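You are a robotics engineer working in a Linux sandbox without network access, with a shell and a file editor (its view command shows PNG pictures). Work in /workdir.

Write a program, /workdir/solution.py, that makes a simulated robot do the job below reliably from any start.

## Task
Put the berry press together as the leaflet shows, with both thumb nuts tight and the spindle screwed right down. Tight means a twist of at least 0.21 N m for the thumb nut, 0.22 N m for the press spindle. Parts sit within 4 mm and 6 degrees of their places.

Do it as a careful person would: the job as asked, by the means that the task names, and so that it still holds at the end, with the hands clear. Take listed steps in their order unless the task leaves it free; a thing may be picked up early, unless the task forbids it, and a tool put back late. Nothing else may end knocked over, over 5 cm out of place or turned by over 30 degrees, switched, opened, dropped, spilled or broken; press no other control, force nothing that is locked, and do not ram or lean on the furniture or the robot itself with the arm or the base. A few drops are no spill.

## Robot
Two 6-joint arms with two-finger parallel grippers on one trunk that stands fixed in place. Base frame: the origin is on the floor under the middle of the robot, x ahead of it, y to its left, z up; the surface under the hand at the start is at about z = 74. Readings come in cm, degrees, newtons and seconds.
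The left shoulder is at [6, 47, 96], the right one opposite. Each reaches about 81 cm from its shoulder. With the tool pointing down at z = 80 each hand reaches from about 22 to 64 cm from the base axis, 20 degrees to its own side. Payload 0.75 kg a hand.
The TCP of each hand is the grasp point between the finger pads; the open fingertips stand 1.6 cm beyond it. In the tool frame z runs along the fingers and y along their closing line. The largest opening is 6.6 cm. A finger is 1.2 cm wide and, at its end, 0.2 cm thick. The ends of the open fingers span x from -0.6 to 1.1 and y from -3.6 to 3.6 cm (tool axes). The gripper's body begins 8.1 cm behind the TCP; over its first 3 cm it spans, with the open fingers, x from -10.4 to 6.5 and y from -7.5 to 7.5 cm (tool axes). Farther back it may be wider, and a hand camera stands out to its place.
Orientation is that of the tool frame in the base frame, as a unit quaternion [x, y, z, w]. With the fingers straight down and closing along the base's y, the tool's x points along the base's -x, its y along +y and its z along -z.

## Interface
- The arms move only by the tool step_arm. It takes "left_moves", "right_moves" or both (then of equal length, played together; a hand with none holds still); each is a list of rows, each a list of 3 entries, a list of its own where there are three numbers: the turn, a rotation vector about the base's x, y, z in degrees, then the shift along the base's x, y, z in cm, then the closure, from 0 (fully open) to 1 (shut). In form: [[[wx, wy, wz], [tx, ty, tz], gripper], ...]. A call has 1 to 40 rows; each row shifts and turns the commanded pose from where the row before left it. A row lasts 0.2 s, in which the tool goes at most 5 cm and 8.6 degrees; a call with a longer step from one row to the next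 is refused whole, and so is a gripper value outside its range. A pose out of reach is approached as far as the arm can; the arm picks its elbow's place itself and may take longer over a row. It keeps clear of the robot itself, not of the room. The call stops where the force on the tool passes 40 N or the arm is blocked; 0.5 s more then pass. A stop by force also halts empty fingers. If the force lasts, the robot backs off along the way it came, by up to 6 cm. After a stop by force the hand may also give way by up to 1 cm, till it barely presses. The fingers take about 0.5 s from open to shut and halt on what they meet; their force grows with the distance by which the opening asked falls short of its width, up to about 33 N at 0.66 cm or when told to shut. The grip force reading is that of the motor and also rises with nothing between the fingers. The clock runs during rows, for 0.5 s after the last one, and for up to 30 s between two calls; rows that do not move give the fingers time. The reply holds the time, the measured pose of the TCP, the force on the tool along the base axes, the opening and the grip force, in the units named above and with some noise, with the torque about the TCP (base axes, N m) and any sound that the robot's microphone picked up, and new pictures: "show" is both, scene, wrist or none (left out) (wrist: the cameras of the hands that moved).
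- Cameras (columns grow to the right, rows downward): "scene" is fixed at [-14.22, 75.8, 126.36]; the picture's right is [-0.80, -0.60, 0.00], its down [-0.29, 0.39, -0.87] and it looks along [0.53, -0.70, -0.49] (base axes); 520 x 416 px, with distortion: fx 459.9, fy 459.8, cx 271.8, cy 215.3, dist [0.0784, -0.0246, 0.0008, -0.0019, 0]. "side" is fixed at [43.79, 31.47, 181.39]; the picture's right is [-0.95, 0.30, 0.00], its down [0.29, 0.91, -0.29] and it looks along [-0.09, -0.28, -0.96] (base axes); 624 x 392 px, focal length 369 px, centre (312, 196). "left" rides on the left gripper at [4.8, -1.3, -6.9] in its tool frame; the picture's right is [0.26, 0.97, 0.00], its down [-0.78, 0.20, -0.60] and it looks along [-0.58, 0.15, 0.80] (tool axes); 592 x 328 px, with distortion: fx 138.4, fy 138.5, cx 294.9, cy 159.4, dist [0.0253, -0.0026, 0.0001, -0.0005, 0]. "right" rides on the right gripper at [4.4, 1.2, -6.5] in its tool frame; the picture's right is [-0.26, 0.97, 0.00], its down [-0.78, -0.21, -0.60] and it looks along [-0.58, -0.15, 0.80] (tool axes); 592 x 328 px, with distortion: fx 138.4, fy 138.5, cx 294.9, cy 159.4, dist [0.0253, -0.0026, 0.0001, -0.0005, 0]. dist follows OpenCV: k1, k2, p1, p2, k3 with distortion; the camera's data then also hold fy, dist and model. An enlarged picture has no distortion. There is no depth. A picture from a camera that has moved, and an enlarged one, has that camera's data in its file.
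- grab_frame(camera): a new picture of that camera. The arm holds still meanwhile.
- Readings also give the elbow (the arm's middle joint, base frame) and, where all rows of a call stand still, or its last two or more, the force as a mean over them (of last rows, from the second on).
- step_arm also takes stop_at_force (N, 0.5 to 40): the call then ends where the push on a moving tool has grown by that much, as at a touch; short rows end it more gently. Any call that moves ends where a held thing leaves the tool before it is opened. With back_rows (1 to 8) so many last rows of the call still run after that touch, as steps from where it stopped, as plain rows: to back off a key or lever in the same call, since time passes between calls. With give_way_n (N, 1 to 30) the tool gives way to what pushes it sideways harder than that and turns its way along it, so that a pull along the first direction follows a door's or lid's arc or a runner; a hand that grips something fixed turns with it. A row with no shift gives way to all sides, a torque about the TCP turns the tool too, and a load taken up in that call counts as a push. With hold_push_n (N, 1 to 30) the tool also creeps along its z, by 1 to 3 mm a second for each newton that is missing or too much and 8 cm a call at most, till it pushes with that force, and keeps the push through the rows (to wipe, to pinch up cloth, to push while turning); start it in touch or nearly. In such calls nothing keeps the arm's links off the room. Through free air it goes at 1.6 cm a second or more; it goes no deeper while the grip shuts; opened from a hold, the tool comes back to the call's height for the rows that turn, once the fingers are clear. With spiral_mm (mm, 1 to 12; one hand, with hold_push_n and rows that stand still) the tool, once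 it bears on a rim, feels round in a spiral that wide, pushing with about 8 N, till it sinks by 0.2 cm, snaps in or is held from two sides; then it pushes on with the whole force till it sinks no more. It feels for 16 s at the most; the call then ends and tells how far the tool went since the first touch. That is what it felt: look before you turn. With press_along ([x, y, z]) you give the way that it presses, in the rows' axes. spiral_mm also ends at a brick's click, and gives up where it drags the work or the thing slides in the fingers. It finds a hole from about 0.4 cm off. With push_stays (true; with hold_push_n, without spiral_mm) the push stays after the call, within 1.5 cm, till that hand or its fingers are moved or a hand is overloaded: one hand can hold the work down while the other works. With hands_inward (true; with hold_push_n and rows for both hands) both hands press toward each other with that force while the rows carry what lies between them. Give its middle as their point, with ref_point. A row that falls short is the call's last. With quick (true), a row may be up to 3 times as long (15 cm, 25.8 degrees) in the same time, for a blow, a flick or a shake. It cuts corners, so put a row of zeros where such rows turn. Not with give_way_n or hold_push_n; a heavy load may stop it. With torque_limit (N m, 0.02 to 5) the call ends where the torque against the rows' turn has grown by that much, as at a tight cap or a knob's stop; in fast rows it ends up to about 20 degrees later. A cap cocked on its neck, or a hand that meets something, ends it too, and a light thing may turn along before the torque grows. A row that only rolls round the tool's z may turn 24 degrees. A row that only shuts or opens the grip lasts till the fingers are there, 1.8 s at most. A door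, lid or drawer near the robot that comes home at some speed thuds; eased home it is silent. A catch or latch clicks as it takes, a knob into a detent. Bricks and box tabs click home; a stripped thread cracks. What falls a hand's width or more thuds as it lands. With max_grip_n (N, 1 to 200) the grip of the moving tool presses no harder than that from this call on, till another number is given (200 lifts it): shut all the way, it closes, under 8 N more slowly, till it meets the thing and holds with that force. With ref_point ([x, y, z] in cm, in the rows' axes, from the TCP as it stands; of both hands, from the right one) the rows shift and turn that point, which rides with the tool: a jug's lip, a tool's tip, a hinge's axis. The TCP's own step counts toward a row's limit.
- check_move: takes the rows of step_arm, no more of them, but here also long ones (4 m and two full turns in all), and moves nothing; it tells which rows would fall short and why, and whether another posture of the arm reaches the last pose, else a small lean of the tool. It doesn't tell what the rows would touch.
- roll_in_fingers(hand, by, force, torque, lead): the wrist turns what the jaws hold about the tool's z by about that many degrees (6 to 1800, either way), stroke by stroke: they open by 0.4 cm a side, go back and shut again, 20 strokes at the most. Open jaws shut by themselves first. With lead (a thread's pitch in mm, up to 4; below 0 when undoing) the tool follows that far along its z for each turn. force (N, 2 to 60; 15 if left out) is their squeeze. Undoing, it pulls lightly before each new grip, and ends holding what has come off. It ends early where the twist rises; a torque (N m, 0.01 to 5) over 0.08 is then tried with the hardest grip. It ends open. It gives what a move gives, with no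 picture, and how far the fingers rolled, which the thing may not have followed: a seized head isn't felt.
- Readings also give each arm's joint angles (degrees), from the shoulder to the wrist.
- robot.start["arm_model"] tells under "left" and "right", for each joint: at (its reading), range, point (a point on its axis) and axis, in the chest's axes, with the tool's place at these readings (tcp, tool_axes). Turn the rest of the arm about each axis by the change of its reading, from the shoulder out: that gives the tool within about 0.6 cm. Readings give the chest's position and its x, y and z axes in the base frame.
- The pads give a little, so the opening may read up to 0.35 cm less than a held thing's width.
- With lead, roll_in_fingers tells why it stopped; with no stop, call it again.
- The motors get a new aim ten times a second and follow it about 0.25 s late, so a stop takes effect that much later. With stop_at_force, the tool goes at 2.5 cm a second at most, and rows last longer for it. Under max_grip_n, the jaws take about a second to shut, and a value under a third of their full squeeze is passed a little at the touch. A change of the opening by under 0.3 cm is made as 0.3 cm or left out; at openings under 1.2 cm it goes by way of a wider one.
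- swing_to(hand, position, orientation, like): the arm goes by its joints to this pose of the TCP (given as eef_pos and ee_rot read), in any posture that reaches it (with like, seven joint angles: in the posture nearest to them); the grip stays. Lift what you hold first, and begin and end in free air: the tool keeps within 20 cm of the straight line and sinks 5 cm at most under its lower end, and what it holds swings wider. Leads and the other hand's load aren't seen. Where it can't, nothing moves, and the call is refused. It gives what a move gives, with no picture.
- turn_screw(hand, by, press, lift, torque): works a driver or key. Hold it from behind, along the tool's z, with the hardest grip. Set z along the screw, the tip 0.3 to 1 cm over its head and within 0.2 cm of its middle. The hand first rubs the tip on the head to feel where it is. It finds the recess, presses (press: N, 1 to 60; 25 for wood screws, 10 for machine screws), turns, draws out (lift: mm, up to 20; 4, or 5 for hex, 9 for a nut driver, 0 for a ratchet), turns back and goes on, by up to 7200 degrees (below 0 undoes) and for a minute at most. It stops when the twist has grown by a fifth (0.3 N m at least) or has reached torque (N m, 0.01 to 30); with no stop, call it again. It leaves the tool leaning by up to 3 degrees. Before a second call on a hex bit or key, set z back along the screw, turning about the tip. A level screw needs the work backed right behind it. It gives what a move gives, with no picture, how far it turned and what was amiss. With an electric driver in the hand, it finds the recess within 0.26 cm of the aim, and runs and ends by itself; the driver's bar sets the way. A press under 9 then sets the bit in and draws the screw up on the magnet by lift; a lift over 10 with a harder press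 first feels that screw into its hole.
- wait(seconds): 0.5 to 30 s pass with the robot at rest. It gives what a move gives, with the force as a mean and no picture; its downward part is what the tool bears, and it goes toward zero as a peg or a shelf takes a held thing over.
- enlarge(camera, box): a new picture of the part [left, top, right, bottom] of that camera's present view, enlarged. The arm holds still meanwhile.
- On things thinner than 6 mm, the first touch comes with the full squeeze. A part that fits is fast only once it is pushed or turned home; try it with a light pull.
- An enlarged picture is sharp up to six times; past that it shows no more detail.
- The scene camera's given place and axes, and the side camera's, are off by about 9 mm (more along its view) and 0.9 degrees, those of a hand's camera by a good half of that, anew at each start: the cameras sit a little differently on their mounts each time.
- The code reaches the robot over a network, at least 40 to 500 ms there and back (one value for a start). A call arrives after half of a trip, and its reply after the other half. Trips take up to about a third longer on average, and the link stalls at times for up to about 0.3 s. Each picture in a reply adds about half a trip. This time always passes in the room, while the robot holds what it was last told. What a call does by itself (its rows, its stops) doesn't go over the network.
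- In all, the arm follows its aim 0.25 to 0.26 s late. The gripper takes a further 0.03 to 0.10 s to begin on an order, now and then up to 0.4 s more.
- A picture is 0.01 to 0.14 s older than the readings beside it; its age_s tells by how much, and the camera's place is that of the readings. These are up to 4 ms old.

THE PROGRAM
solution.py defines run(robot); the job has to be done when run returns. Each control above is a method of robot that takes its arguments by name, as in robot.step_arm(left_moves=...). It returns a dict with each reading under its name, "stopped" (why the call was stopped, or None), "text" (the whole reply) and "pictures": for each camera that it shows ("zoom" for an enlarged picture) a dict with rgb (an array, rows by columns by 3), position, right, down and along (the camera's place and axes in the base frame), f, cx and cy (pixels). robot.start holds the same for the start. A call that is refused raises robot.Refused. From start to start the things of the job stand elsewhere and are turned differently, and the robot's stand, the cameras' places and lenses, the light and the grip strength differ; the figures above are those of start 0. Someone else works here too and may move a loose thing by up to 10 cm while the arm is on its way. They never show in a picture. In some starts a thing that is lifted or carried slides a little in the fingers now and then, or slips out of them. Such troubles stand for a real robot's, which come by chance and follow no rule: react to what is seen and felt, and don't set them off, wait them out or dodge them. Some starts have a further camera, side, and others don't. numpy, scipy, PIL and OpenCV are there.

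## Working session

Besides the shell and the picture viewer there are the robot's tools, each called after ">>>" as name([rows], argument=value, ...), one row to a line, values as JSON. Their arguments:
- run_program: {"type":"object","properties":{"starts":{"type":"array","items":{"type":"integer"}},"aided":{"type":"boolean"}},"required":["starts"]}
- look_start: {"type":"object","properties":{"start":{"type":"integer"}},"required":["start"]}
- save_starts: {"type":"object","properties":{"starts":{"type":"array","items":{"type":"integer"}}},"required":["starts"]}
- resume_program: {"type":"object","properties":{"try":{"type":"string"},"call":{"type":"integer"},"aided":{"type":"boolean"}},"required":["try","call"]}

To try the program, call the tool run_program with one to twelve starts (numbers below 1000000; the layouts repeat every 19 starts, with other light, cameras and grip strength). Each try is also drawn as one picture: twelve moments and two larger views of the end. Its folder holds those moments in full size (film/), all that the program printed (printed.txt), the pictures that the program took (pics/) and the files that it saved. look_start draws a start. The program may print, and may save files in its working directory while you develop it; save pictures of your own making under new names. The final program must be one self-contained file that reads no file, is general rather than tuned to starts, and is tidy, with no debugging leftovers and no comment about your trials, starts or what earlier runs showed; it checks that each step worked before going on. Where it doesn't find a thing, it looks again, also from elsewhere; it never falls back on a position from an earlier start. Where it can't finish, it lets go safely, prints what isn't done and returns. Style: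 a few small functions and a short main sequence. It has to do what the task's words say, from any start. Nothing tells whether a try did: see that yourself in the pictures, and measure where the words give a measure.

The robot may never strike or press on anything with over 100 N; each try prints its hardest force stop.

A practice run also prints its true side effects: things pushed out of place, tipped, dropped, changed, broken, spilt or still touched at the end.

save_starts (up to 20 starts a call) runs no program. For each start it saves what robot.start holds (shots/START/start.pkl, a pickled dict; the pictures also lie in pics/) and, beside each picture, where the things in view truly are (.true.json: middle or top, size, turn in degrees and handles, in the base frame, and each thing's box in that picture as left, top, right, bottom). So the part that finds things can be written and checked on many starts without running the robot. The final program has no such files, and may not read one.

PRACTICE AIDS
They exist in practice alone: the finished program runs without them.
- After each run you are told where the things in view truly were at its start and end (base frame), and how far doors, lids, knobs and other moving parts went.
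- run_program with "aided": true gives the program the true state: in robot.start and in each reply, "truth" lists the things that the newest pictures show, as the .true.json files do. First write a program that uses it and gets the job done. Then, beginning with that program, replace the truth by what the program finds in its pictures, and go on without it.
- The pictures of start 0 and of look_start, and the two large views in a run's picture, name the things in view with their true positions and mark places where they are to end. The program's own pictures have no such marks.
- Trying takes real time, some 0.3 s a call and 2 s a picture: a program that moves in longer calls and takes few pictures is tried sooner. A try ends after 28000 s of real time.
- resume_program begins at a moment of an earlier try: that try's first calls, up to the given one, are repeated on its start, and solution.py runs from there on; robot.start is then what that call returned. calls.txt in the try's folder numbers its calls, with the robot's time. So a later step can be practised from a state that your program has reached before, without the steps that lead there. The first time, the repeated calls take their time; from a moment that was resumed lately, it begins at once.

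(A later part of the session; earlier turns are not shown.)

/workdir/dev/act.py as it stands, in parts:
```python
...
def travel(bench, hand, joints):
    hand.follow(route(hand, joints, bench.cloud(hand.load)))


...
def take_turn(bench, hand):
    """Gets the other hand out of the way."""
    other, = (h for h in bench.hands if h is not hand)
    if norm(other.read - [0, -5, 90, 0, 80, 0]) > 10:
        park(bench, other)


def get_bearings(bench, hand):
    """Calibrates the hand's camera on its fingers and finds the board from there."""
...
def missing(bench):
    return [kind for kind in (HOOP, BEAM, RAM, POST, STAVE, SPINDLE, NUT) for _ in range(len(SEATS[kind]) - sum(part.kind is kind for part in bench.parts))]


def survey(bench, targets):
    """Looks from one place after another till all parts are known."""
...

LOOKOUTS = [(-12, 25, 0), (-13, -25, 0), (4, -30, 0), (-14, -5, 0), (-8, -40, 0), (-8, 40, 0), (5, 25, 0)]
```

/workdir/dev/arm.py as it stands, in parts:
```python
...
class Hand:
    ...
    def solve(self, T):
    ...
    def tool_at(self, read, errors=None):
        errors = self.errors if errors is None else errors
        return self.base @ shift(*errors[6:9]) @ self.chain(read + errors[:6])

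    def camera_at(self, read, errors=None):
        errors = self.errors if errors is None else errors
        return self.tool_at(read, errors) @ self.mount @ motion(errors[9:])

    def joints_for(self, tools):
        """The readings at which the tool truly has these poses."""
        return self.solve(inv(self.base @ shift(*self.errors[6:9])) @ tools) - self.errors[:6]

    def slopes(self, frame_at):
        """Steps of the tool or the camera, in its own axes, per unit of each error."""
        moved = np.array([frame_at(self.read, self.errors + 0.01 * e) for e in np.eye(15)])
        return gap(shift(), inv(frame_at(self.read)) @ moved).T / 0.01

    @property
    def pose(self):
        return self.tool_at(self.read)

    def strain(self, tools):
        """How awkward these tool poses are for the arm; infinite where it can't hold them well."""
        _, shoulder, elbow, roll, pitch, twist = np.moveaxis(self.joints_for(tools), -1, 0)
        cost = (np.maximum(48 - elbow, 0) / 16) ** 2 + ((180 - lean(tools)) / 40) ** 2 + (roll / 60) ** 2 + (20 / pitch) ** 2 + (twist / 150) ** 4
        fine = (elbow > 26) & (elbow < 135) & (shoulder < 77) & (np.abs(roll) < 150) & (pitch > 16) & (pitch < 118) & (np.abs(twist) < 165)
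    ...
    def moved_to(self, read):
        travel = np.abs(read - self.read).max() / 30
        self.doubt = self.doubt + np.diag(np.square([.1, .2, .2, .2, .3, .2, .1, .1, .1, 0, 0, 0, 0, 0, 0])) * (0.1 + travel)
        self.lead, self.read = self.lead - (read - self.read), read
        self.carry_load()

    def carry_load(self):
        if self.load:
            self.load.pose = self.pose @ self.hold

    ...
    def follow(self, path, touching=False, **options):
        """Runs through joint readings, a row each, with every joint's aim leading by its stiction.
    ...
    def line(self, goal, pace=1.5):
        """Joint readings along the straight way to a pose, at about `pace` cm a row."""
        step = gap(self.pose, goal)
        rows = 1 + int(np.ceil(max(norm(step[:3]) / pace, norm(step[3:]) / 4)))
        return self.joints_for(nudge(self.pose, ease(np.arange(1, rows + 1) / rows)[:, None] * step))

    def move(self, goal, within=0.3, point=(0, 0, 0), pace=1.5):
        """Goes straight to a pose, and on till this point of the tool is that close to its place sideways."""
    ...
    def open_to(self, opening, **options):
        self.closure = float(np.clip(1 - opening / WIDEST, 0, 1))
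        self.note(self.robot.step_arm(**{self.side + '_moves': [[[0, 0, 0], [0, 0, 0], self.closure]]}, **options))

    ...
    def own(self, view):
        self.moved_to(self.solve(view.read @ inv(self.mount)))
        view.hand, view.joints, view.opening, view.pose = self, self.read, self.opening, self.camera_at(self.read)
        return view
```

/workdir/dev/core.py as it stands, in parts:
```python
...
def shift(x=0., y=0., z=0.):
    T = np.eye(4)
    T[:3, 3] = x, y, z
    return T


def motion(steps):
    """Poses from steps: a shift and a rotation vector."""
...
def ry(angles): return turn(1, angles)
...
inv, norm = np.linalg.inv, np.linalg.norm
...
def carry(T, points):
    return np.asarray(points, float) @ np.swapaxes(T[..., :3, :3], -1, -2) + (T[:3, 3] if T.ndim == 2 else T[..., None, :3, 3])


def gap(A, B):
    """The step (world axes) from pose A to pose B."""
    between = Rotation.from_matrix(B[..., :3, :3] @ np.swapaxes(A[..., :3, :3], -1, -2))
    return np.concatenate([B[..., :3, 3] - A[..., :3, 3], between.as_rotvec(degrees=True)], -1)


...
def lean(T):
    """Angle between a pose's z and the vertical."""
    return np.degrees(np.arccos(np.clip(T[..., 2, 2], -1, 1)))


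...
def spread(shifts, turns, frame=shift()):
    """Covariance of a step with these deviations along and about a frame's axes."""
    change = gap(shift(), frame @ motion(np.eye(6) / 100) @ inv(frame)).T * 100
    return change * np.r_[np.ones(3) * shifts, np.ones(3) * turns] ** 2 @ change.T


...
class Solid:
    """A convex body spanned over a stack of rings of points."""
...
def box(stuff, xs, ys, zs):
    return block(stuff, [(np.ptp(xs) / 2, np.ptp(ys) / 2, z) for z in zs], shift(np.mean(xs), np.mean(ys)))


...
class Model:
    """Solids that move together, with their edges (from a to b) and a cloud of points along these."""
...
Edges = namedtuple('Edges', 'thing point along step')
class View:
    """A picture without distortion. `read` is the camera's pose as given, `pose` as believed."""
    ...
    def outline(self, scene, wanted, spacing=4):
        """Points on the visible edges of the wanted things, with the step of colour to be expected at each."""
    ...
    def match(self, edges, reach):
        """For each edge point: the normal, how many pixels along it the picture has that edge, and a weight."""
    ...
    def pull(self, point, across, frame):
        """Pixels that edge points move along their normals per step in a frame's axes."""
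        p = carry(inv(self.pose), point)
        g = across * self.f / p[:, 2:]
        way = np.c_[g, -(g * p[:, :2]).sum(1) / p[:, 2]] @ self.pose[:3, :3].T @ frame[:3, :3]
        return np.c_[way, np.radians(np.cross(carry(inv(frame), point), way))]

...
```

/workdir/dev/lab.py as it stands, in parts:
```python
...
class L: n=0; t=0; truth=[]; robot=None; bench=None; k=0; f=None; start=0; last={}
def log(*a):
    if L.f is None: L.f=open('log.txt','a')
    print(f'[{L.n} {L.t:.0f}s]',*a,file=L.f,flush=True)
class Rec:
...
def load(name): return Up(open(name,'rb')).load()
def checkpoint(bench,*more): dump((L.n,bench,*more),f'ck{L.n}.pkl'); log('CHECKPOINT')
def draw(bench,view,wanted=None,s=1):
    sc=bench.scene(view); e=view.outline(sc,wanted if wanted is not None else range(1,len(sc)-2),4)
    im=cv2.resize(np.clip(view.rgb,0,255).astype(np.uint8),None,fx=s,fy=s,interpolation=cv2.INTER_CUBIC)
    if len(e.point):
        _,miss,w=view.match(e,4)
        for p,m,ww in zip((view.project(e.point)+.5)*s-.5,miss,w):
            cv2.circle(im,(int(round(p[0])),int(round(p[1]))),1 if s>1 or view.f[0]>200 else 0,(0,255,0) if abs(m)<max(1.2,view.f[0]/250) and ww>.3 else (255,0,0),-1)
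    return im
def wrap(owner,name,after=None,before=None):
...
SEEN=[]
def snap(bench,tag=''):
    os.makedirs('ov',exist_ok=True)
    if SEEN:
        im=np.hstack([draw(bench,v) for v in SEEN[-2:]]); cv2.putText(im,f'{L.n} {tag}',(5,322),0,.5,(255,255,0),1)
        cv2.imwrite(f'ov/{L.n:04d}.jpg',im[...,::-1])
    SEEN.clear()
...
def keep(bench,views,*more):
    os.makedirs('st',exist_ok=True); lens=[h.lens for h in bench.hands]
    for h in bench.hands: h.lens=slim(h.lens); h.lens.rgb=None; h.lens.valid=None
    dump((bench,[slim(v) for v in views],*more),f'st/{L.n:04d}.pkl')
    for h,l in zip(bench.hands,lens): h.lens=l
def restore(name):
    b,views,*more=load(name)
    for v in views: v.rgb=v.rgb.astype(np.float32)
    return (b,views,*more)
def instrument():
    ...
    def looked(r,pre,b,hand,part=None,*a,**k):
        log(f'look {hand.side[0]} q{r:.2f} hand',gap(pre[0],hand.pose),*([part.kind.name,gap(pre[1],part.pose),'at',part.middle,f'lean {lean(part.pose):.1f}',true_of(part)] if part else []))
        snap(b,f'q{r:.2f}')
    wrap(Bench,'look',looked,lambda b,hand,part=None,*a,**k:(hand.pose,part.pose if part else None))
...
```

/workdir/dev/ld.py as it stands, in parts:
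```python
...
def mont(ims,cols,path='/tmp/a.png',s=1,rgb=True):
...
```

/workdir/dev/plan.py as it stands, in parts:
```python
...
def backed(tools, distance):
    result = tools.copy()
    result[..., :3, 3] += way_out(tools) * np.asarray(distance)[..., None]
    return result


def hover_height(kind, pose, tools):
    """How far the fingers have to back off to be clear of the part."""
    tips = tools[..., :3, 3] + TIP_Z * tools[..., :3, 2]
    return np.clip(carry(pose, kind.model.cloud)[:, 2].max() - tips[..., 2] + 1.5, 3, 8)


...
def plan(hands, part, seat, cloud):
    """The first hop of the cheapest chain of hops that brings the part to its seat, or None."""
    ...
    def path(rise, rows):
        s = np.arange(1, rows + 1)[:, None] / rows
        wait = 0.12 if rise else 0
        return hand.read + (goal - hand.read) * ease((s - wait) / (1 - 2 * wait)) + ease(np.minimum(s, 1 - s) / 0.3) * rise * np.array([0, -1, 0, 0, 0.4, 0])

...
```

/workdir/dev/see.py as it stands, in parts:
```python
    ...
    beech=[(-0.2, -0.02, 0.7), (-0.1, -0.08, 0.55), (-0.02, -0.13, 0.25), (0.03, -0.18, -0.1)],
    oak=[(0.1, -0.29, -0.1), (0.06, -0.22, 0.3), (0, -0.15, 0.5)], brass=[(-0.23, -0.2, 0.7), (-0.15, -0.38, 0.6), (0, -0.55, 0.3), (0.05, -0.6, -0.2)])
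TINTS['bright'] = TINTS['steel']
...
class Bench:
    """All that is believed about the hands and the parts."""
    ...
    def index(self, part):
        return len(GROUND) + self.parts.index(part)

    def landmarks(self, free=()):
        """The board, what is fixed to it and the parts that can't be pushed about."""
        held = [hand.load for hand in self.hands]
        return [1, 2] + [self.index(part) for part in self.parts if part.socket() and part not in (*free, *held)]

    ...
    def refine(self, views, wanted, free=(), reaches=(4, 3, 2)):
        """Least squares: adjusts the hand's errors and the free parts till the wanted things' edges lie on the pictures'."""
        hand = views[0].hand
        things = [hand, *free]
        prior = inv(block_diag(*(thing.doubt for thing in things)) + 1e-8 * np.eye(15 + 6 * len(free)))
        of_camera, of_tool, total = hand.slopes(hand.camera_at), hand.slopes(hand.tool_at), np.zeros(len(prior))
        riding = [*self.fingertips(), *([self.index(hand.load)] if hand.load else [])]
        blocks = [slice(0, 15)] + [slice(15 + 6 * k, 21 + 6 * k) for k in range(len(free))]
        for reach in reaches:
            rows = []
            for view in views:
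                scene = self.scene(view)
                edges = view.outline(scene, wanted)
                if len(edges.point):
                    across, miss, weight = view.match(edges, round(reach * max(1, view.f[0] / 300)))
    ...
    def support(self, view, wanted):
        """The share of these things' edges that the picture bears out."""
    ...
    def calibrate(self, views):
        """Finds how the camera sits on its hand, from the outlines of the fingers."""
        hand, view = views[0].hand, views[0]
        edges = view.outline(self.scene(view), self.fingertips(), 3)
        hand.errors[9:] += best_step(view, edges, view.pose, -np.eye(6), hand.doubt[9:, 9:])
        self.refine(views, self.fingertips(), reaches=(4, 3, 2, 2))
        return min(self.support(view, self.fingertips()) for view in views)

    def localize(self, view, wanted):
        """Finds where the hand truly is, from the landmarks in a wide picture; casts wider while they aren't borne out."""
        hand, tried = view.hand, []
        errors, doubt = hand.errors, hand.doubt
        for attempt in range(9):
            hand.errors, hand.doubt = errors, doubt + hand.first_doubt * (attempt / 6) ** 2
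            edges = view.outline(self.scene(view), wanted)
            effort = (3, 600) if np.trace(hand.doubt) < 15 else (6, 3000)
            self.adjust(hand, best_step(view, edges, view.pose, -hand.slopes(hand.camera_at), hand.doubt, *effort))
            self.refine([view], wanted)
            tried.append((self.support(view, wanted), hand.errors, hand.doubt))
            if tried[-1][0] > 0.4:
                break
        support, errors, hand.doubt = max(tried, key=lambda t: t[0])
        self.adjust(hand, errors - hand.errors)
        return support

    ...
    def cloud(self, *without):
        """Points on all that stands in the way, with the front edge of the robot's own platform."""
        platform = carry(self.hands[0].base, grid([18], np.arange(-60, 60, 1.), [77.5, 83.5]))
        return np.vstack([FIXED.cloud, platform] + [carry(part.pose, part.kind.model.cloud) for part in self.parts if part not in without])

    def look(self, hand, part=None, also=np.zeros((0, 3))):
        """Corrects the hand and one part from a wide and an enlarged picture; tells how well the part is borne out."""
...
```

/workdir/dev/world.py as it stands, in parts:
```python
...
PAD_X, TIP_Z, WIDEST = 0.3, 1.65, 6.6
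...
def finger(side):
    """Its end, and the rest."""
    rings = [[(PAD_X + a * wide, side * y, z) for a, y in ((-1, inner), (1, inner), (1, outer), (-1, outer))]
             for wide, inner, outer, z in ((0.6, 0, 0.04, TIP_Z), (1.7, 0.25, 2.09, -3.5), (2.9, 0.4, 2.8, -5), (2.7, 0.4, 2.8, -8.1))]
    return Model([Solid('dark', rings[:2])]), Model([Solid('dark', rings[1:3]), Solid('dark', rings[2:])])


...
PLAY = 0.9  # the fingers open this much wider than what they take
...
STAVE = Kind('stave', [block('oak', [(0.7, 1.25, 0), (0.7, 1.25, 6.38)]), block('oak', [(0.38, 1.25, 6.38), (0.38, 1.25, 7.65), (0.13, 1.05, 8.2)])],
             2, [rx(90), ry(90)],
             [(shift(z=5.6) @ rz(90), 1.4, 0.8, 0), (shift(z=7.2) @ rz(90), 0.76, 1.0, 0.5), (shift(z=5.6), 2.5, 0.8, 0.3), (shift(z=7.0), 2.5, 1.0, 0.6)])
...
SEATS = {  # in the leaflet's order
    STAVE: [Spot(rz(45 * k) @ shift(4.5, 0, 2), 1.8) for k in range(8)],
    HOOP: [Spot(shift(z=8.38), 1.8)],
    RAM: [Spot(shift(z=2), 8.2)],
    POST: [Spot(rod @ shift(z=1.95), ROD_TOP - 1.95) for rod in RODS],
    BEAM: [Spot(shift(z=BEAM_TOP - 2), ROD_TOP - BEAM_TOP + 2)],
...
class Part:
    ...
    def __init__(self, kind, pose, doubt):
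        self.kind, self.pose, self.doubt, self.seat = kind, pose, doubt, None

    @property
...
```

```bash
cd /workdir && for s in 4 17 14 7; do grep -v -E '^\[[0-9]+ [0-9]+s\] [0-9]' runs/010_start$s/log.txt | cut -c1-130; done; head -5 runs/010_start4/log.txt
```

```text
[29 20s] bearings q0.46 [ 0.68  0.66 -0.18 -2.79 -0.04  3.66  1.47  0.49  0.04  0.16  0.26 -0.3   0.41 -0.19 -0.47]
[36 24s] localize q0.24 [ 3.58 -3.23 -0.81 -2.   -4.29 -0.07]
[36 24s] bearings q0.24 [-1.31 -0.76 -0.42 -0.49 -0.93 -0.39  0.35 -1.23 -0.02  0.5   0.3   0.85 -0.11  0.48 -0.22]
[39 32s] localize q0.39 [-0.43 -0.86  0.    1.3  -1.6   0.42]
[40 32s] identify beam q0.69 [-17.27  23.75   0.41] lean 3 true-est [-0.13  0.15  0.59] tilt 0
[41 32s] identify spindle q0.36 [14.42 21.81  0.69] lean 85 true-est [ -9.42 -54.81   3.01] tilt 0
[42 32s] identify nut q0.45 [-19.63 -15.92   0.75] lean 90 true-est [-0.67 -1.28 -0.65] tilt 90
[45 46s] localize q0.36 [ 1.2   2.82 -0.77 -6.86  0.11  0.03]
[46 46s] identify hoop q0.87 [ -3.92 -19.99   0.49] lean 4 true-est [-0.58 -0.51  0.31] tilt 0
[47 46s] identify ram q0.87 [ -4.99 -34.16   4.9 ] lean 4 true-est [-1.01 -0.64 -0.2 ] tilt 0
[48 46s] identify spindle q0.27 [13.8  18.39  1.72] lean 94 true-est [ -8.8  -51.39   1.98] tilt 0
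[49 46s] identify nut q0.67 [-17.85 -32.     1.21] lean 53 true-est [-1.05 -0.3  -0.41] tilt 0
[54 59s] identify spindle q0.25 [  5.27 -32.82   3.59] lean 5 true-est [-0.27 -0.18  0.11] tilt 0
[62 73s] identify spindle q0.31 [14.02 18.39  1.56] lean 26 true-est [ -9.02 -51.39   2.14] tilt 0
[62 73s] CHECKPOINT
[29 19s] bearings q0.50 [-0.63 -0.07  0.18 -0.18 -1.43  0.37 -0.55 -0.27 -0.16 -0.2   0.13  0.77 -0.32 -0.19 -0.35]
[36 23s] bearings q0.43 [ 0.65 -0.19  0.09 -3.24 -2.37  2.85 -0.89  0.05 -0.11 -0.48  0.1   0.07  0.14 -0.4   0.78]
[43 39s] identify hoop q0.92 [ -4.13 -20.14   0.38] lean 1 true-est [-0.37 -0.36  0.42] tilt 0
[44 39s] identify beam q0.36 [-19.44  15.38   0.55] lean 91 true-est [-1.96  0.22 -0.15] tilt 90
[45 39s] identify ram q0.71 [-12.76 -40.68   3.7 ] lean 21 true-est [-0.34 -0.42  0.6 ] tilt 21
[46 39s] identify nut q0.81 [-19.56 -20.2   -0.29] lean 53 true-est [-0.54 -0.3   0.29] tilt 52
[52 56s] identify spindle q0.39 [  5.57 -32.92   3.77] lean 12 true-est [-0.57 -0.08 -0.07] tilt 0
[55 62s] identify spindle q0.34 [  5.13 -33.34   3.41] lean 9 true-est [-0.13  0.34  0.29] tilt 0
[60 74s] CHECKPOINT
[29 25s] bearings q0.44 [ 1.6  -0.26  0.51 -2.08 -0.88 -2.21  0.2   1.39 -0.22  0.33 -0.35 -0.94  0.85 -0.89 -0.08]
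[36 31s] localize q0.17 [ 2.19  1.27 -0.85  1.82  2.8   8.43]
[36 31s] bearings q0.17 [-2.52 -3.36 -2.58  2.93  2.56 -1.94  1.41 -2.    0.7   0.08 -0.26  0.06  0.29  0.43  0.39]
[40 39s] identify beam q0.56 [-18.06  13.82   2.31] lean 9 true-est [-0.24 -0.62 -1.31] tilt 0
[44 51s] identify hoop q0.70 [ -4.05 -20.47   0.83] lean 2 true-est [-0.45 -0.03 -0.03] tilt 0
[45 51s] identify ram q0.87 [ -6.35 -35.81   4.65] lean 1 true-est [-0.55  0.01  0.05] tilt 0
[46 51s] identify spindle q0.08 [-25.48   9.83   2.5 ] lean 52 true-est [ 36.18 -39.23  -1.1 ] tilt 112
[47 51s] identify nut q0.83 [-17.94 -32.37   1.07] lean 1 true-est [-0.46 -0.13 -0.27] tilt 0
[48 51s] identify nut q0.85 [-19.89 -21.72   0.15] lean 22 true-est [-0.41 -0.08 -0.35] tilt 23
[51 65s] identify spindle q0.69 [ 10.77 -29.29   0.46] lean 112 true-est [-0.07 -0.11  0.94] tilt 112
[51 65s] CHECKPOINT
[29 19s] bearings q0.47 [ 0.94 -0.34  1.12 -2.64 -1.87 -1.64 -0.87  1.2  -0.39  0.36  0.29 -0.57 -0.27 -0.54 -0.1 ]
[36 24s] localize q0.33 [-1.08 -0.63 -7.68 -7.12 13.47  0.8 ]
[36 24s] bearings q0.33 [ 0.92 -0.28 -0.6  -1.93  0.52  0.56 -0.23  1.3   0.07 -0.32 -0.12  0.01 -0.18  0.26 -0.07]
[40 32s] identify beam q0.60 [-10.18  39.73   0.34] lean 25 true-est [-0.02  0.27  0.36] tilt 18
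[44 42s] identify hoop q0.95 [ -4.24 -20.31   0.57] lean 1 true-est [-0.26 -0.19  0.23] tilt 0
[45 42s] identify ram q0.67 [-17.33 -40.74   4.24] lean 23 true-est [-0.37 -0.26  0.06] tilt 24
[46 42s] identify spindle q0.51 [  6.97 -30.49   0.97] lean 90 true-est [-0.27 -0.21  0.13] tilt 90
[47 42s] identify nut q0.63 [-15.76 -15.37   0.56] lean 0 true-est [-0.34 -0.13  0.24] tilt 0
[54 58s] identify nut q0.93 [-12.87 -29.78   0.87] lean 1 true-est [ 0.17 -0.12 -0.07] tilt 0
[54 58s] CHECKPOINT
[2 2s] 6.6 6.59
[4 3s] 0 0.0
[6 4s] 1.4 1.4
[8 6s] 2.8 2.81
[10 8s] 4.5 4.5
```

```bash
cd /workdir/dev && cat > o7.py <<'E'
from lab import *; from ld import mont
ims=[]
for f in sys.argv[1:]:
    run,n=f.split(':'); b,V,*_=restore(f'/workdir/runs/{run}/st/{int(n):04d}.pkl')
    ims.append(draw(b,V[0],s=2)[:400]); print(b.support(V[0],b.landmarks()),V[0].pose[:3,3],np.sqrt(np.diag(V[0].hand.doubt)))
mont(ims,1)
E
python o7.py 010_start17:43 010_start7:44 010_start4:46
```

```text
0.5596388683104201 [-16.39 -26.68  28.42] [0.75 0.88 1.32 0.15 1.01 0.76 0.52 0.5  0.55 0.03 0.01 0.02 0.1  0.16 0.05]
0.5040941779514029 [-13.09 -25.38  28.48] [0.94 1.05 1.29 0.2  0.93 0.91 0.73 0.47 0.55 0.03 0.01 0.02 0.09 0.16 0.05]
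0.36492551920432675 [-11.38 -20.86  28.47] [1.87 2.08 2.85 0.47 2.02 1.8  1.18 1.21 1.11 0.02 0.01 0.02 0.1  0.15 0.05]
```

View /tmp/a.png

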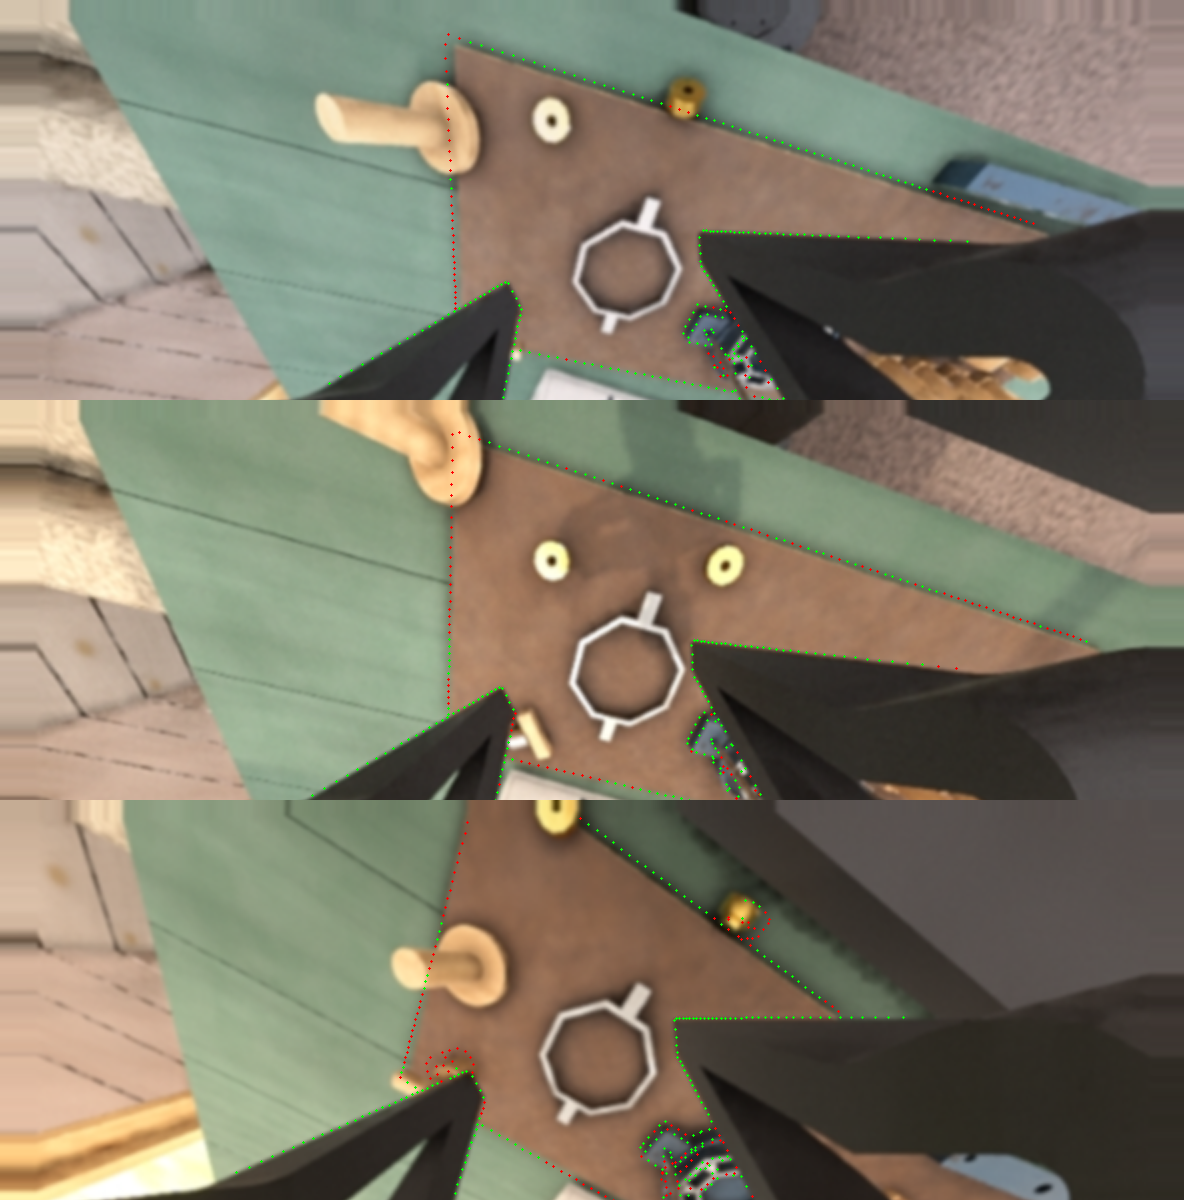

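```bash
cd /workdir/dev && ls ../runs/010_start4/pics | grep -E 'right.png|left.png' | tr '\n' ' '; cat > o8.py <<'E'
from lab import *; from ld import mont; import json
class Fake:
    def __init__(s,n): s.start=pickle.load(open(f'/workdir/shots/{n}/start.pkl','rb'))
def pic(run,name):
    p=json.load(open(f'/workdir/runs/{run}/pics/{name}.json')); p['rgb']=cv2.imread(f'/workdir/runs/{run}/pics/{name}.png')[...,::-1]; return p
if __name__=='__main__':
  import glob; ims=[]
  for s in (4,14,7):
    b=Bench(Fake(s)); h=b.hands[1]; names=[f.split('/')[-1][:-4] for f in sorted(glob.glob(f'/workdir/runs/010_start{s}/pics/*_right.png'))][:3]
    e0,d0=h.errors.copy(),h.doubt.copy()
    for n in names:
        h.errors,h.doubt=e0.copy(),d0.copy(); v=h.own(View(pic(f'010_start{s}',n))); b.calibrate([v]); t=time.time(); print(s,n,b.localize(v,b.landmarks()),h.errors[:9],time.time()-t)
    ims.append(draw(b,v))
  ims+= [cv2.imread(f'/workdir/runs/010_start{s}/ov/0036.jpg')[:,592:,::-1] for s in (4,14,7)]
  mont(ims,3)
E
python o8.py
```

```text
000_left.png 000_right.png 025_left.png 032_left.png 033_right.png 040_right.png 044_left.png 052_right.png 060_right.png 062_right.png 066_right.png 070_left.png 072_left.png 4 000_right 0.5553876028510604 [ 0.44  0.18 -0.02 -4.65 -0.78  3.31 -0.47  0.47 -0.06] 0.23940062522888184
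4 033_right 0.5576626013787237 [ 0.41  0.19 -0.02 -4.57 -0.75  3.21 -0.44  0.47 -0.06] 0.23203277587890625
4 040_right 0.5649366401586638 [ 0.43  0.18 -0.02 -4.63 -0.72  3.32 -0.47  0.48 -0.05] 0.24799633026123047
14 000_right 0.42196336052128697 [ 0.76  0.67 -0.36 -1.32 -2.48 -1.03  0.22  1.1  -0.1 ] 0.20779752731323242
14 034_right 0.43214092244516794 [ 0.83  0.72 -0.11 -1.6  -3.27 -0.96 -0.12  0.7  -0.22] 0.20675301551818848
14 041_right 0.4091011240048618 [ 0.76  0.62 -0.42 -1.39 -2.21 -0.93  0.27  1.17 -0.06] 0.21286273002624512
7 000_right 0.5108374110020113 [ 0.64  0.04 -0.2  -0.71 -0.55  0.93 -0.29  0.54  0.  ] 0.23482203483581543
7 033_right 0.5097151196814359 [ 0.66  0.02 -0.2  -0.66 -0.63  0.9  -0.34  0.5  -0.  ] 0.23138999938964844
7 040_right 0.5170019864354418 [ 0.59  0.07 -0.17 -0.66 -0.62  0.79 -0.27  0.5  -0.01] 0.2312304973602295
```

View /tmp/a.png

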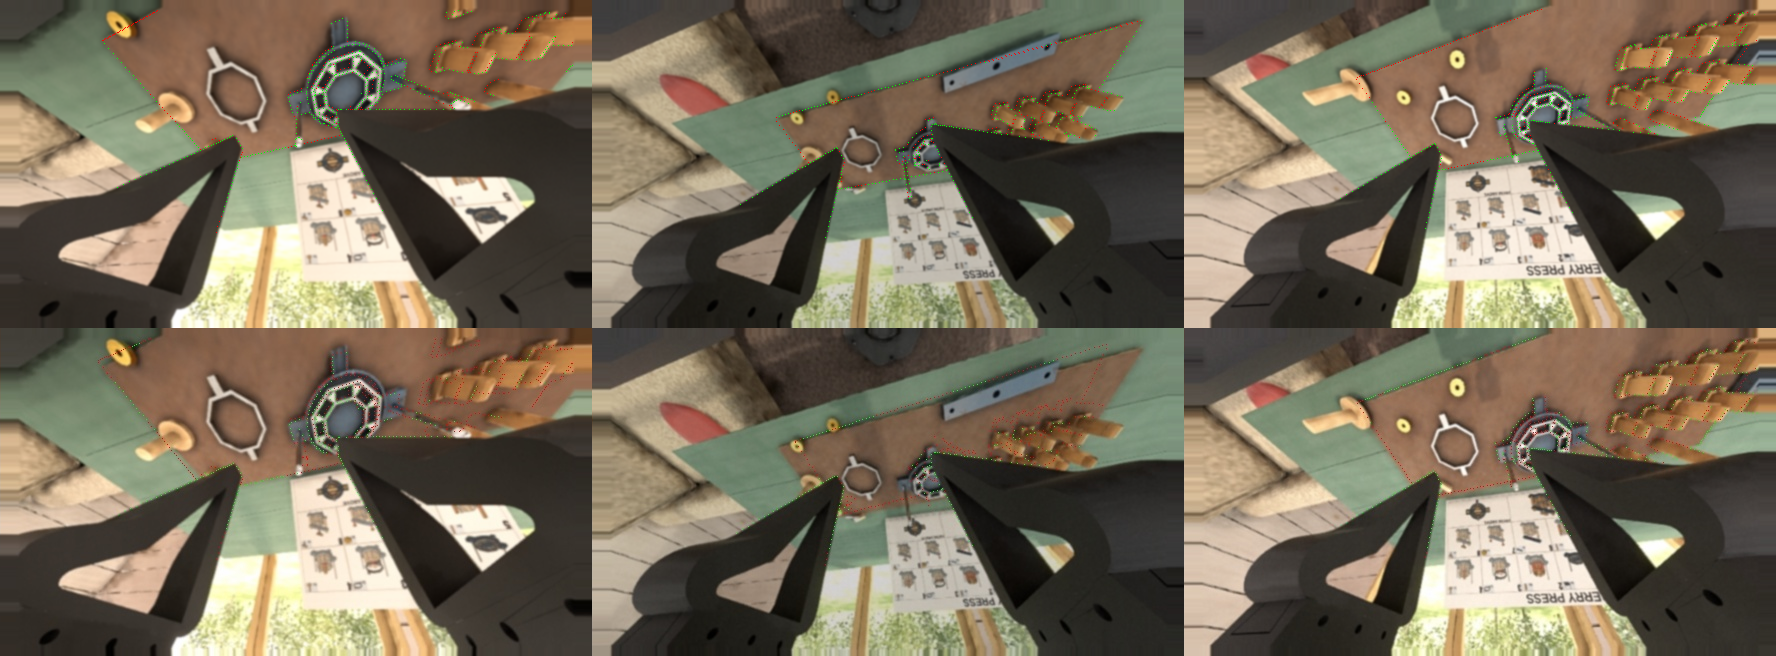

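```bash
cd /workdir/dev && python - <<'E'
s=open('see.py').read()
s=s.replace('''        of_camera, of_tool, total = hand.slopes(hand.camera_at), hand.slopes(hand.tool_at), np.zeros(len(prior))
''','''        slopes, total = hand.slopes(), np.zeros(len(prior))
''')
s=s.replace('''                    J[:, :15] = np.isin(edges.thing, riding)[:, None] * view.pull(edges.point, across, hand.pose) @ of_tool \\
                        - view.pull(edges.point, across, view.pose) @ of_camera
''','''                    J[:, :15] = -view.pull(edges.point, across, view.pose) @ slopes
                    J[np.isin(edges.thing, riding), :9] = 0
''').replace("-hand.slopes(hand.camera_at)","-hand.slopes()")
open('see.py','w').write(s)
s=open('arm.py').read()
a=s.index("    def slopes("); b=s.index("    @property")
s=s[:a]+'''    def slopes(self):
        """Steps of the camera, in its own axes, per unit of each error."""
        moved = np.array([self.camera_at(self.read, self.errors + 0.01 * e) for e in np.eye(15)])
        return gap(shift(), inv(self.camera_at(self.read)) @ moved).T / 0.01

'''+s[b:]
s=s.replace("np.diag(np.square([.1, .2, .2, .2, .3, .2, .1, .1, .1, 0, 0, 0, 0, 0, 0])) * (0.1 + travel)","np.diag(np.square([0.1] * 6 + [0.06] * 3 + [0] * 6)) * (0.1 + travel)")
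open('arm.py','w').write(s)
E
cat > o9.py <<'E'
from lab import *; from ld import mont; import world,see
def setf(p):
    px,tz,w0,i0,o0,w1,i1,o1,sk=p
    def finger(side):
        rings=[[(px+k+a*wide,side*y,z) for a,y in((-1,inner),(1,inner),(1,outer),(-1,outer))] for wide,inner,outer,z,k in((w0,i0,o0,tz,0),(w1,i1,o1,-3.5,sk))]
        return Model([Solid('dark',rings)])
    return [finger(1),finger(-1)]
D=[]
for s in (4,17,14,7):
    b,V=restore(f'/workdir/runs/010_start{s}/st/0022.pkl')
    for i,h in enumerate(b.hands):
        vs=V[5*i:5*i+5]; b.calibrate(vs); D.append([h.mount,h.errors[9:].copy(),vs])
BACK=Model([box('table',(-300,300),(-300,300),(30,31)),box('table',(-31,-30),(-300,300),(-300,300))])
p=np.array([.3,1.65,.6,0,.04,1.7,.25,2.09,0]); p0=p.copy(); sp=np.array([.1,.1,.1,.1,.1,.5,.5,.5,.3]); sm=np.array([.33,.33,.6,.4,.4,.4])
for it in range(6):
    F=setf(p); Fd=[setf(p+.01*e) for e in np.eye(9)]; N=9+6*len(D); H=np.diag(np.r_[1/sp**2,np.tile(1/sm**2,len(D))]); g=-H@np.r_[p-p0,np.concatenate([d[1] for d in D])]; R=[]
    for k,(mount,e,vs) in enumerate(D):
        for v in vs:
            v.pose=mount@motion(e); sc=[(F[0],shift(y=v.opening/2)),(F[1],shift(y=-v.opening/2)),(BACK,shift())]
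            E=v.outline(sc,[0,1],5); E=Edges(*(x[E.point[:,2]>-3] for x in E)); n,miss,w=v.match(E,6 if it<3 else 3); J=np.zeros((len(miss),N)); J[:,9+6*k:15+6*k]=-v.pull(E.point,n,v.pose)
            for t in(0,1):
                m=E.thing==t; P=E.point[m]-sc[t][1][:3,3]; a,bb=F[t].a,F[t].b; u=np.clip(np.einsum('nek,ek->ne',P[:,None]-a,bb-a)/((bb-a)**2).sum(1),0,1); j=norm(a+u[...,None]*(bb-a)-P[:,None],axis=2).argmin(1); u=u[np.arange(len(j)),j][:,None]
                for q in range(9): J[m,q]=(v.pull(E.point[m],n[m],shift())[:,:3]*(Fd[q][t].a[j]*(1-u)+Fd[q][t].b[j]*u-a[j]*(1-u)-bb[j]*u)/.01).sum(1)
            w=w/(1+(miss/1.5)**2)/4; H+=J.T*w@J; g+=J.T*w@miss; R+=list(miss[w>.02])
    x=np.linalg.solve(H,g); p=p+x[:9]
    for k,d in enumerate(D): d[1]=d[1]+x[9+6*k:15+6*k]
    print(np.round(p,3).tolist(),np.median(np.abs(R)))
print(np.sqrt(np.diag(inv(H)))[:15].round(3).tolist()); print(np.array([d[1] for d in D]))
E
python o9.py
```

```text
[0.317, 1.673, 0.529, -0.004, 0.057, 1.834, 0.376, 2.176, -0.189] 0.8611825524352807
[0.32, 1.674, 0.51, -0.007, 0.075, 1.888, 0.428, 2.204, -0.264] 0.5533760417779554
[0.321, 1.673, 0.508, -0.007, 0.089, 1.914, 0.457, 2.23, -0.3] 0.38890034426928044
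[0.321, 1.67, 0.507, -0.007, 0.099, 1.926, 0.473, 2.253, -0.319] 0.2845597959537783
[0.322, 1.669, 0.506, -0.007, 0.106, 1.936, 0.484, 2.268, -0.334] 0.2334544948755582
[0.322, 1.668, 0.505, -0.007, 0.111, 1.939, 0.488, 2.275, -0.339] 0.2052123039477172
[0.081, 0.085, 0.004, 0.003, 0.01, 0.025, 0.01, 0.039, 0.02, 0.029, 0.076, 0.091, 0.155, 0.124, 0.051]
[[ 0.09  0.27 -0.33  0.39  0.1  -0.37]
 [ 0.6   0.34  0.83 -0.13  0.12 -0.33]
 [-0.26  0.15  0.77 -0.37  0.08 -0.25]
 [-0.46  0.14  0.06  0.21 -0.44  0.78]
 [ 0.16 -0.39 -0.95  0.56 -0.06 -0.12]
 [ 0.21 -0.29  0.05  0.07 -0.16  0.41]
 [ 0.26  0.3  -0.61 -0.39 -0.12 -0.02]
 [-0.2  -0.13 -0.02 -0.37 -0.3  -0.08]]
```

```bash
cd /workdir/dev && python - <<'E'
s=open('world.py').read()
a=s.index("    rings = [[(PAD_X"); b=s.index("    return Model([Solid('dark', rings[:2])])")
s=s[:a]+'''    rings = [[(x, side * y, z) for x, y in ((x0, inner), (x1, inner), (x1, outer), (x0, outer))] for x0, x1, inner, outer, z in
             ((-0.2, 0.81, 0, 0.115, TIP_Z), (-1.98, 1.9, 0.49, 2.28, -3.52), (-2.6, 3.2, 0.6, 2.9, -5), (-2.4, 3, 0.6, 2.9, -8.1))]
'''+s[b:]
s=s.replace('''        self.kind, self.pose, self.doubt, self.seat = kind, pose, doubt, None
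''','''        self.kind, self.pose, self.doubt, self.seat = kind, pose, 0, None
        self.loosen(doubt)

    def loosen(self, doubt):
        told = np.r_[np.ones(5), not self.kind.round]
        self.doubt = (self.doubt + doubt) * np.outer(told, told)
''')
open('world.py','w').write(s)
s=open('see.py').read()
s=s.replace("brass=[(-0.23, -0.2, 0.7),","brass=[(-0.25, -0.1, 0.8), (-0.23, -0.2, 0.7),")
s=s.replace("if tried[-1][0] > 0.4:","if tried[-1][0] > 0.38:")
open('see.py','w').write(s)
s=open('act.py').read()
s=s.replace("LOOKOUTS = [(-12, 25, 0), (-13, -25, 0), (4, -30, 0),","LOOKOUTS = [(-12, 18, 0), (-9, -14, 0), (-12, -28, 0), (4, -30, 0),")
s+='''

def grip(hand, part, hop):
    """Shuts the fingers on the part, which centres and squares it between them."""
    hand.open_to(0)
    if abs(hand.opening - hop.width + 0.15) > 0.35:
        return False
    pinch = shift(PAD_X, 0, 1)
    x, _, z, _, swing, _ = gap(shift(), inv(hand.pose @ pinch) @ part.pose @ hop.grasp @ pinch)
    hand.load, hand.hold, part.doubt = part, pinch @ shift(x, 0, z) @ ry(swing) @ inv(hop.grasp @ pinch), 0
    part.loosen(spread((0.15, 0.05, 0.15), (2, 2, 1.5), inv(hand.hold) @ pinch))
    hand.carry_load()
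    return True


def take(bench, part, hop):
    hand, kind, socket = hop.hand, part.kind, part.socket()

    def tool(back=0):
        return backed(part.pose @ hop.grasp, back)

    height = hover_height(kind, part.pose, tool())
    take_turn(bench, hand)
    travel(bench, hand, hand.joints_for(tool(height + 2)))
    part.loosen(spread(0.05 if socket else 0.3, 1))
    if bench.look(hand, part) < 0.35:
        return False
    hand.open_to(hop.width + PLAY)
    hand.move(tool(height), 0.15)
    bench.look(hand, part)
    hand.move(tool(height), 0.1)
    hand.move(tool(), 0.12, pace=0.8)
    if not grip(hand, part, hop):
        return False
    hand.move(shift(z=(socket.rise if socket else 0) + 2) @ hand.pose, 0.5, pace=0.8)
    return True


def watch_load(bench, hand, also):
    hand.load.loosen(spread((0.12, 0.02, 0.12), (0.7, 2, 0.5), inv(hand.hold) @ shift(PAD_X, 0, 1)))
    return bench.look(hand, hand.load, also)


def put(bench, hop):
    hand, part, rise = hop.hand, hop.hand.load, hop.spot.rise
    mouth = carry(shift(z=rise) @ hop.goal, part.kind.model.corners * [1.6, 1.6, 0])

    def tool(height):
        return shift(z=height) @ hop.goal @ inv(hand.hold)

    travel(bench, hand, hand.joints_for(tool(rise + 2)))
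    for height, within in ((0.8, 0.1), (0.5, 0.05)):
        watch_load(bench, hand, mouth)
        hand.move(tool(rise + height), within, hand.hold[:3, 3])
    for height in (rise - 0.7, 0):
        hand.follow(hand.line(tool(height), 0.4), touching=True)
    watch_load(bench, hand, mouth)
    hand.load = None
    hand.open_to(hop.width + PLAY)
    hand.move(backed(hand.pose, hover_height(part.kind, part.pose, hand.pose)), 0.3, pace=0.8)
    hand.open_to(WIDEST)
    part.pose, part.doubt = hop.goal, 0
    part.loosen(spread((0.1, 0.1, 0.3), 2))
    return bench.look(hand, part)
'''
open('act.py','w').write(s)
s=open('lab.py').read()
s=s.replace("        snap(b,f'q{r:.2f}')","        keep(b,SEEN[-2:],b.parts.index(part) if part else None); snap(b,f'q{r:.2f}')")
s+='''    def fol(r,pre,h,path,*a,**k):
        log(f'  follow {len(path)} miss',gap(h.tool_at(path[-1]),h.pose),'F',np.array(L.last[h.side+'_contact_force']),'lead',h.lead,*(['foot',h.load.pose[:3,3]] if h.load else []))
    wrap(Hand,'follow',fol)
    wrap(Hand,'open_to',lambda r,pre,h,o,**k:log(f'  open {o:.2f} -> {h.opening} F{L.last[h.side+"_grasp_force"]}',gap(pre,h.pose)),lambda h,*a,**k:h.pose)
    def planned(r,pre,hands,part,seat,cloud):
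        log('PLAN',part.kind.name,part.middle,*((r.hand.side,r.width,f'tilt {180-lean(part.pose@r.grasp):.0f}>{180-lean(r.goal@r.grasp):.0f} to',r.goal[:3,3],r.hand.joints_for(r.goal@r.grasp).round()) if r else ['NONE']))
    wrap(None,'plan',planned)
'''
open('lab.py','w').write(s)
E
cat > e2.py <<'E'
def run(robot):
    instrument(); bench=Bench(Rec(robot))
    for hand in bench.hands: get_bearings(bench,hand)
    print(survey(bench,LOOKOUTS),[k.name for k in missing(bench)],L.n,L.t); checkpoint(bench)
    for k in (7,0,6,1,5,2,4,3):
        seat=SEATS[STAVE][k]
        part=min((p for p in bench.parts if p.kind is STAVE and not p.seat),key=lambda p:norm(p.middle))
        hop=plan(bench.hands,part,seat,bench.cloud(part))
        if hop is None or hop.spot is not seat: continue
        if not take(bench,part,hop): print('take failed'); return
        put(bench,hop); part.seat=seat; checkpoint(bench)
E
cd .. && ./build.sh core.py world.py arm.py plan.py see.py act.py lab.py e2.py && python solution.py
```

```text
(no output)
```

>>> run_program(starts=[1], aided=true)

```text
start 1: the program ran to its end; ended at 399 s after 297 calls; force stops 0; side effects: none; picture: runs/011_start1/film.png
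truly, at the start (base frame, cm): oak stave middle [37.5, 19.0, 79.3], turned -90.0 degrees; oak stave middle [37.5, 24.5, 79.3], turned -90.0 degrees; oak stave middle [37.5, 30.0, 79.3], turned -90.0 degrees; oak stave middle [37.5, 35.5, 79.3], turned -90.0 degrees; oak stave middle [44.5, 19.0, 79.3], turned -90.0 degrees; oak stave middle [44.5, 24.5, 79.3], turned -90.0 degrees; oak stave middle [44.5, 30.0, 79.3], turned -90.0 degrees; oak stave middle [44.5, 35.5, 79.3], turned -90.0 degrees; basket hoop middle [40.5, -18.5, 76.0], turned -90.0 degrees; press ram middle [37.2, -30.8, 79.9], turned 46.0 degrees; press beam middle [30.2, 4.3, 76.2], turned -93.0 degrees; hollow post middle [52.5, 22.0, 80.7], turned -90.0 degrees; hollow post middle [52.5, 30.0, 80.7], turned -90.0 degrees; thumb nut middle [25.0, -12.4, 75.3], turned 88.0 degrees; thumb nut middle [24.6, -30.8, 75.0], turned -88.0 degrees; press spindle middle [46.2, -29.6, 76.3], turned 161.0 degrees
truly, at the end (base frame, cm): oak stave middle [49.2, 1.8, 81.3], turned -175.0 degrees; oak stave middle [41.8, -2.1, 81.3], turned -130.0 degrees; oak stave middle [40.3, 0.8, 81.3], turned -175.0 degrees; oak stave middle [37.5, 35.5, 79.3], turned -90.0 degrees; oak stave middle [48.1, -1.5, 81.3], turned -40.0 degrees; oak stave middle [45.1, -3.1, 81.3], turned -85.0 degrees; oak stave middle [44.3, 5.8, 81.3], turned -85.0 degrees; oak stave middle [40.0, 3.5, 82.3], turned -41.0 degrees; basket hoop middle [40.5, -18.5, 76.0], turned -90.0 degrees; press ram middle [37.2, -30.8, 79.9], turned 46.0 degrees; press beam middle [30.2, 4.3, 76.2], turned -93.0 degrees; hollow post middle [52.5, 22.0, 80.7], turned -90.0 degrees; hollow post middle [52.5, 30.0, 80.7], turned -90.0 degrees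; thumb nut middle [25.0, -12.4, 75.2], turned 87.0 degrees; thumb nut middle [24.6, -30.8, 75.0], turned -88.0 degrees; press spindle middle [46.1, -29.6, 76.3], turned 161.0 degrees
True [] 32 39.4
```

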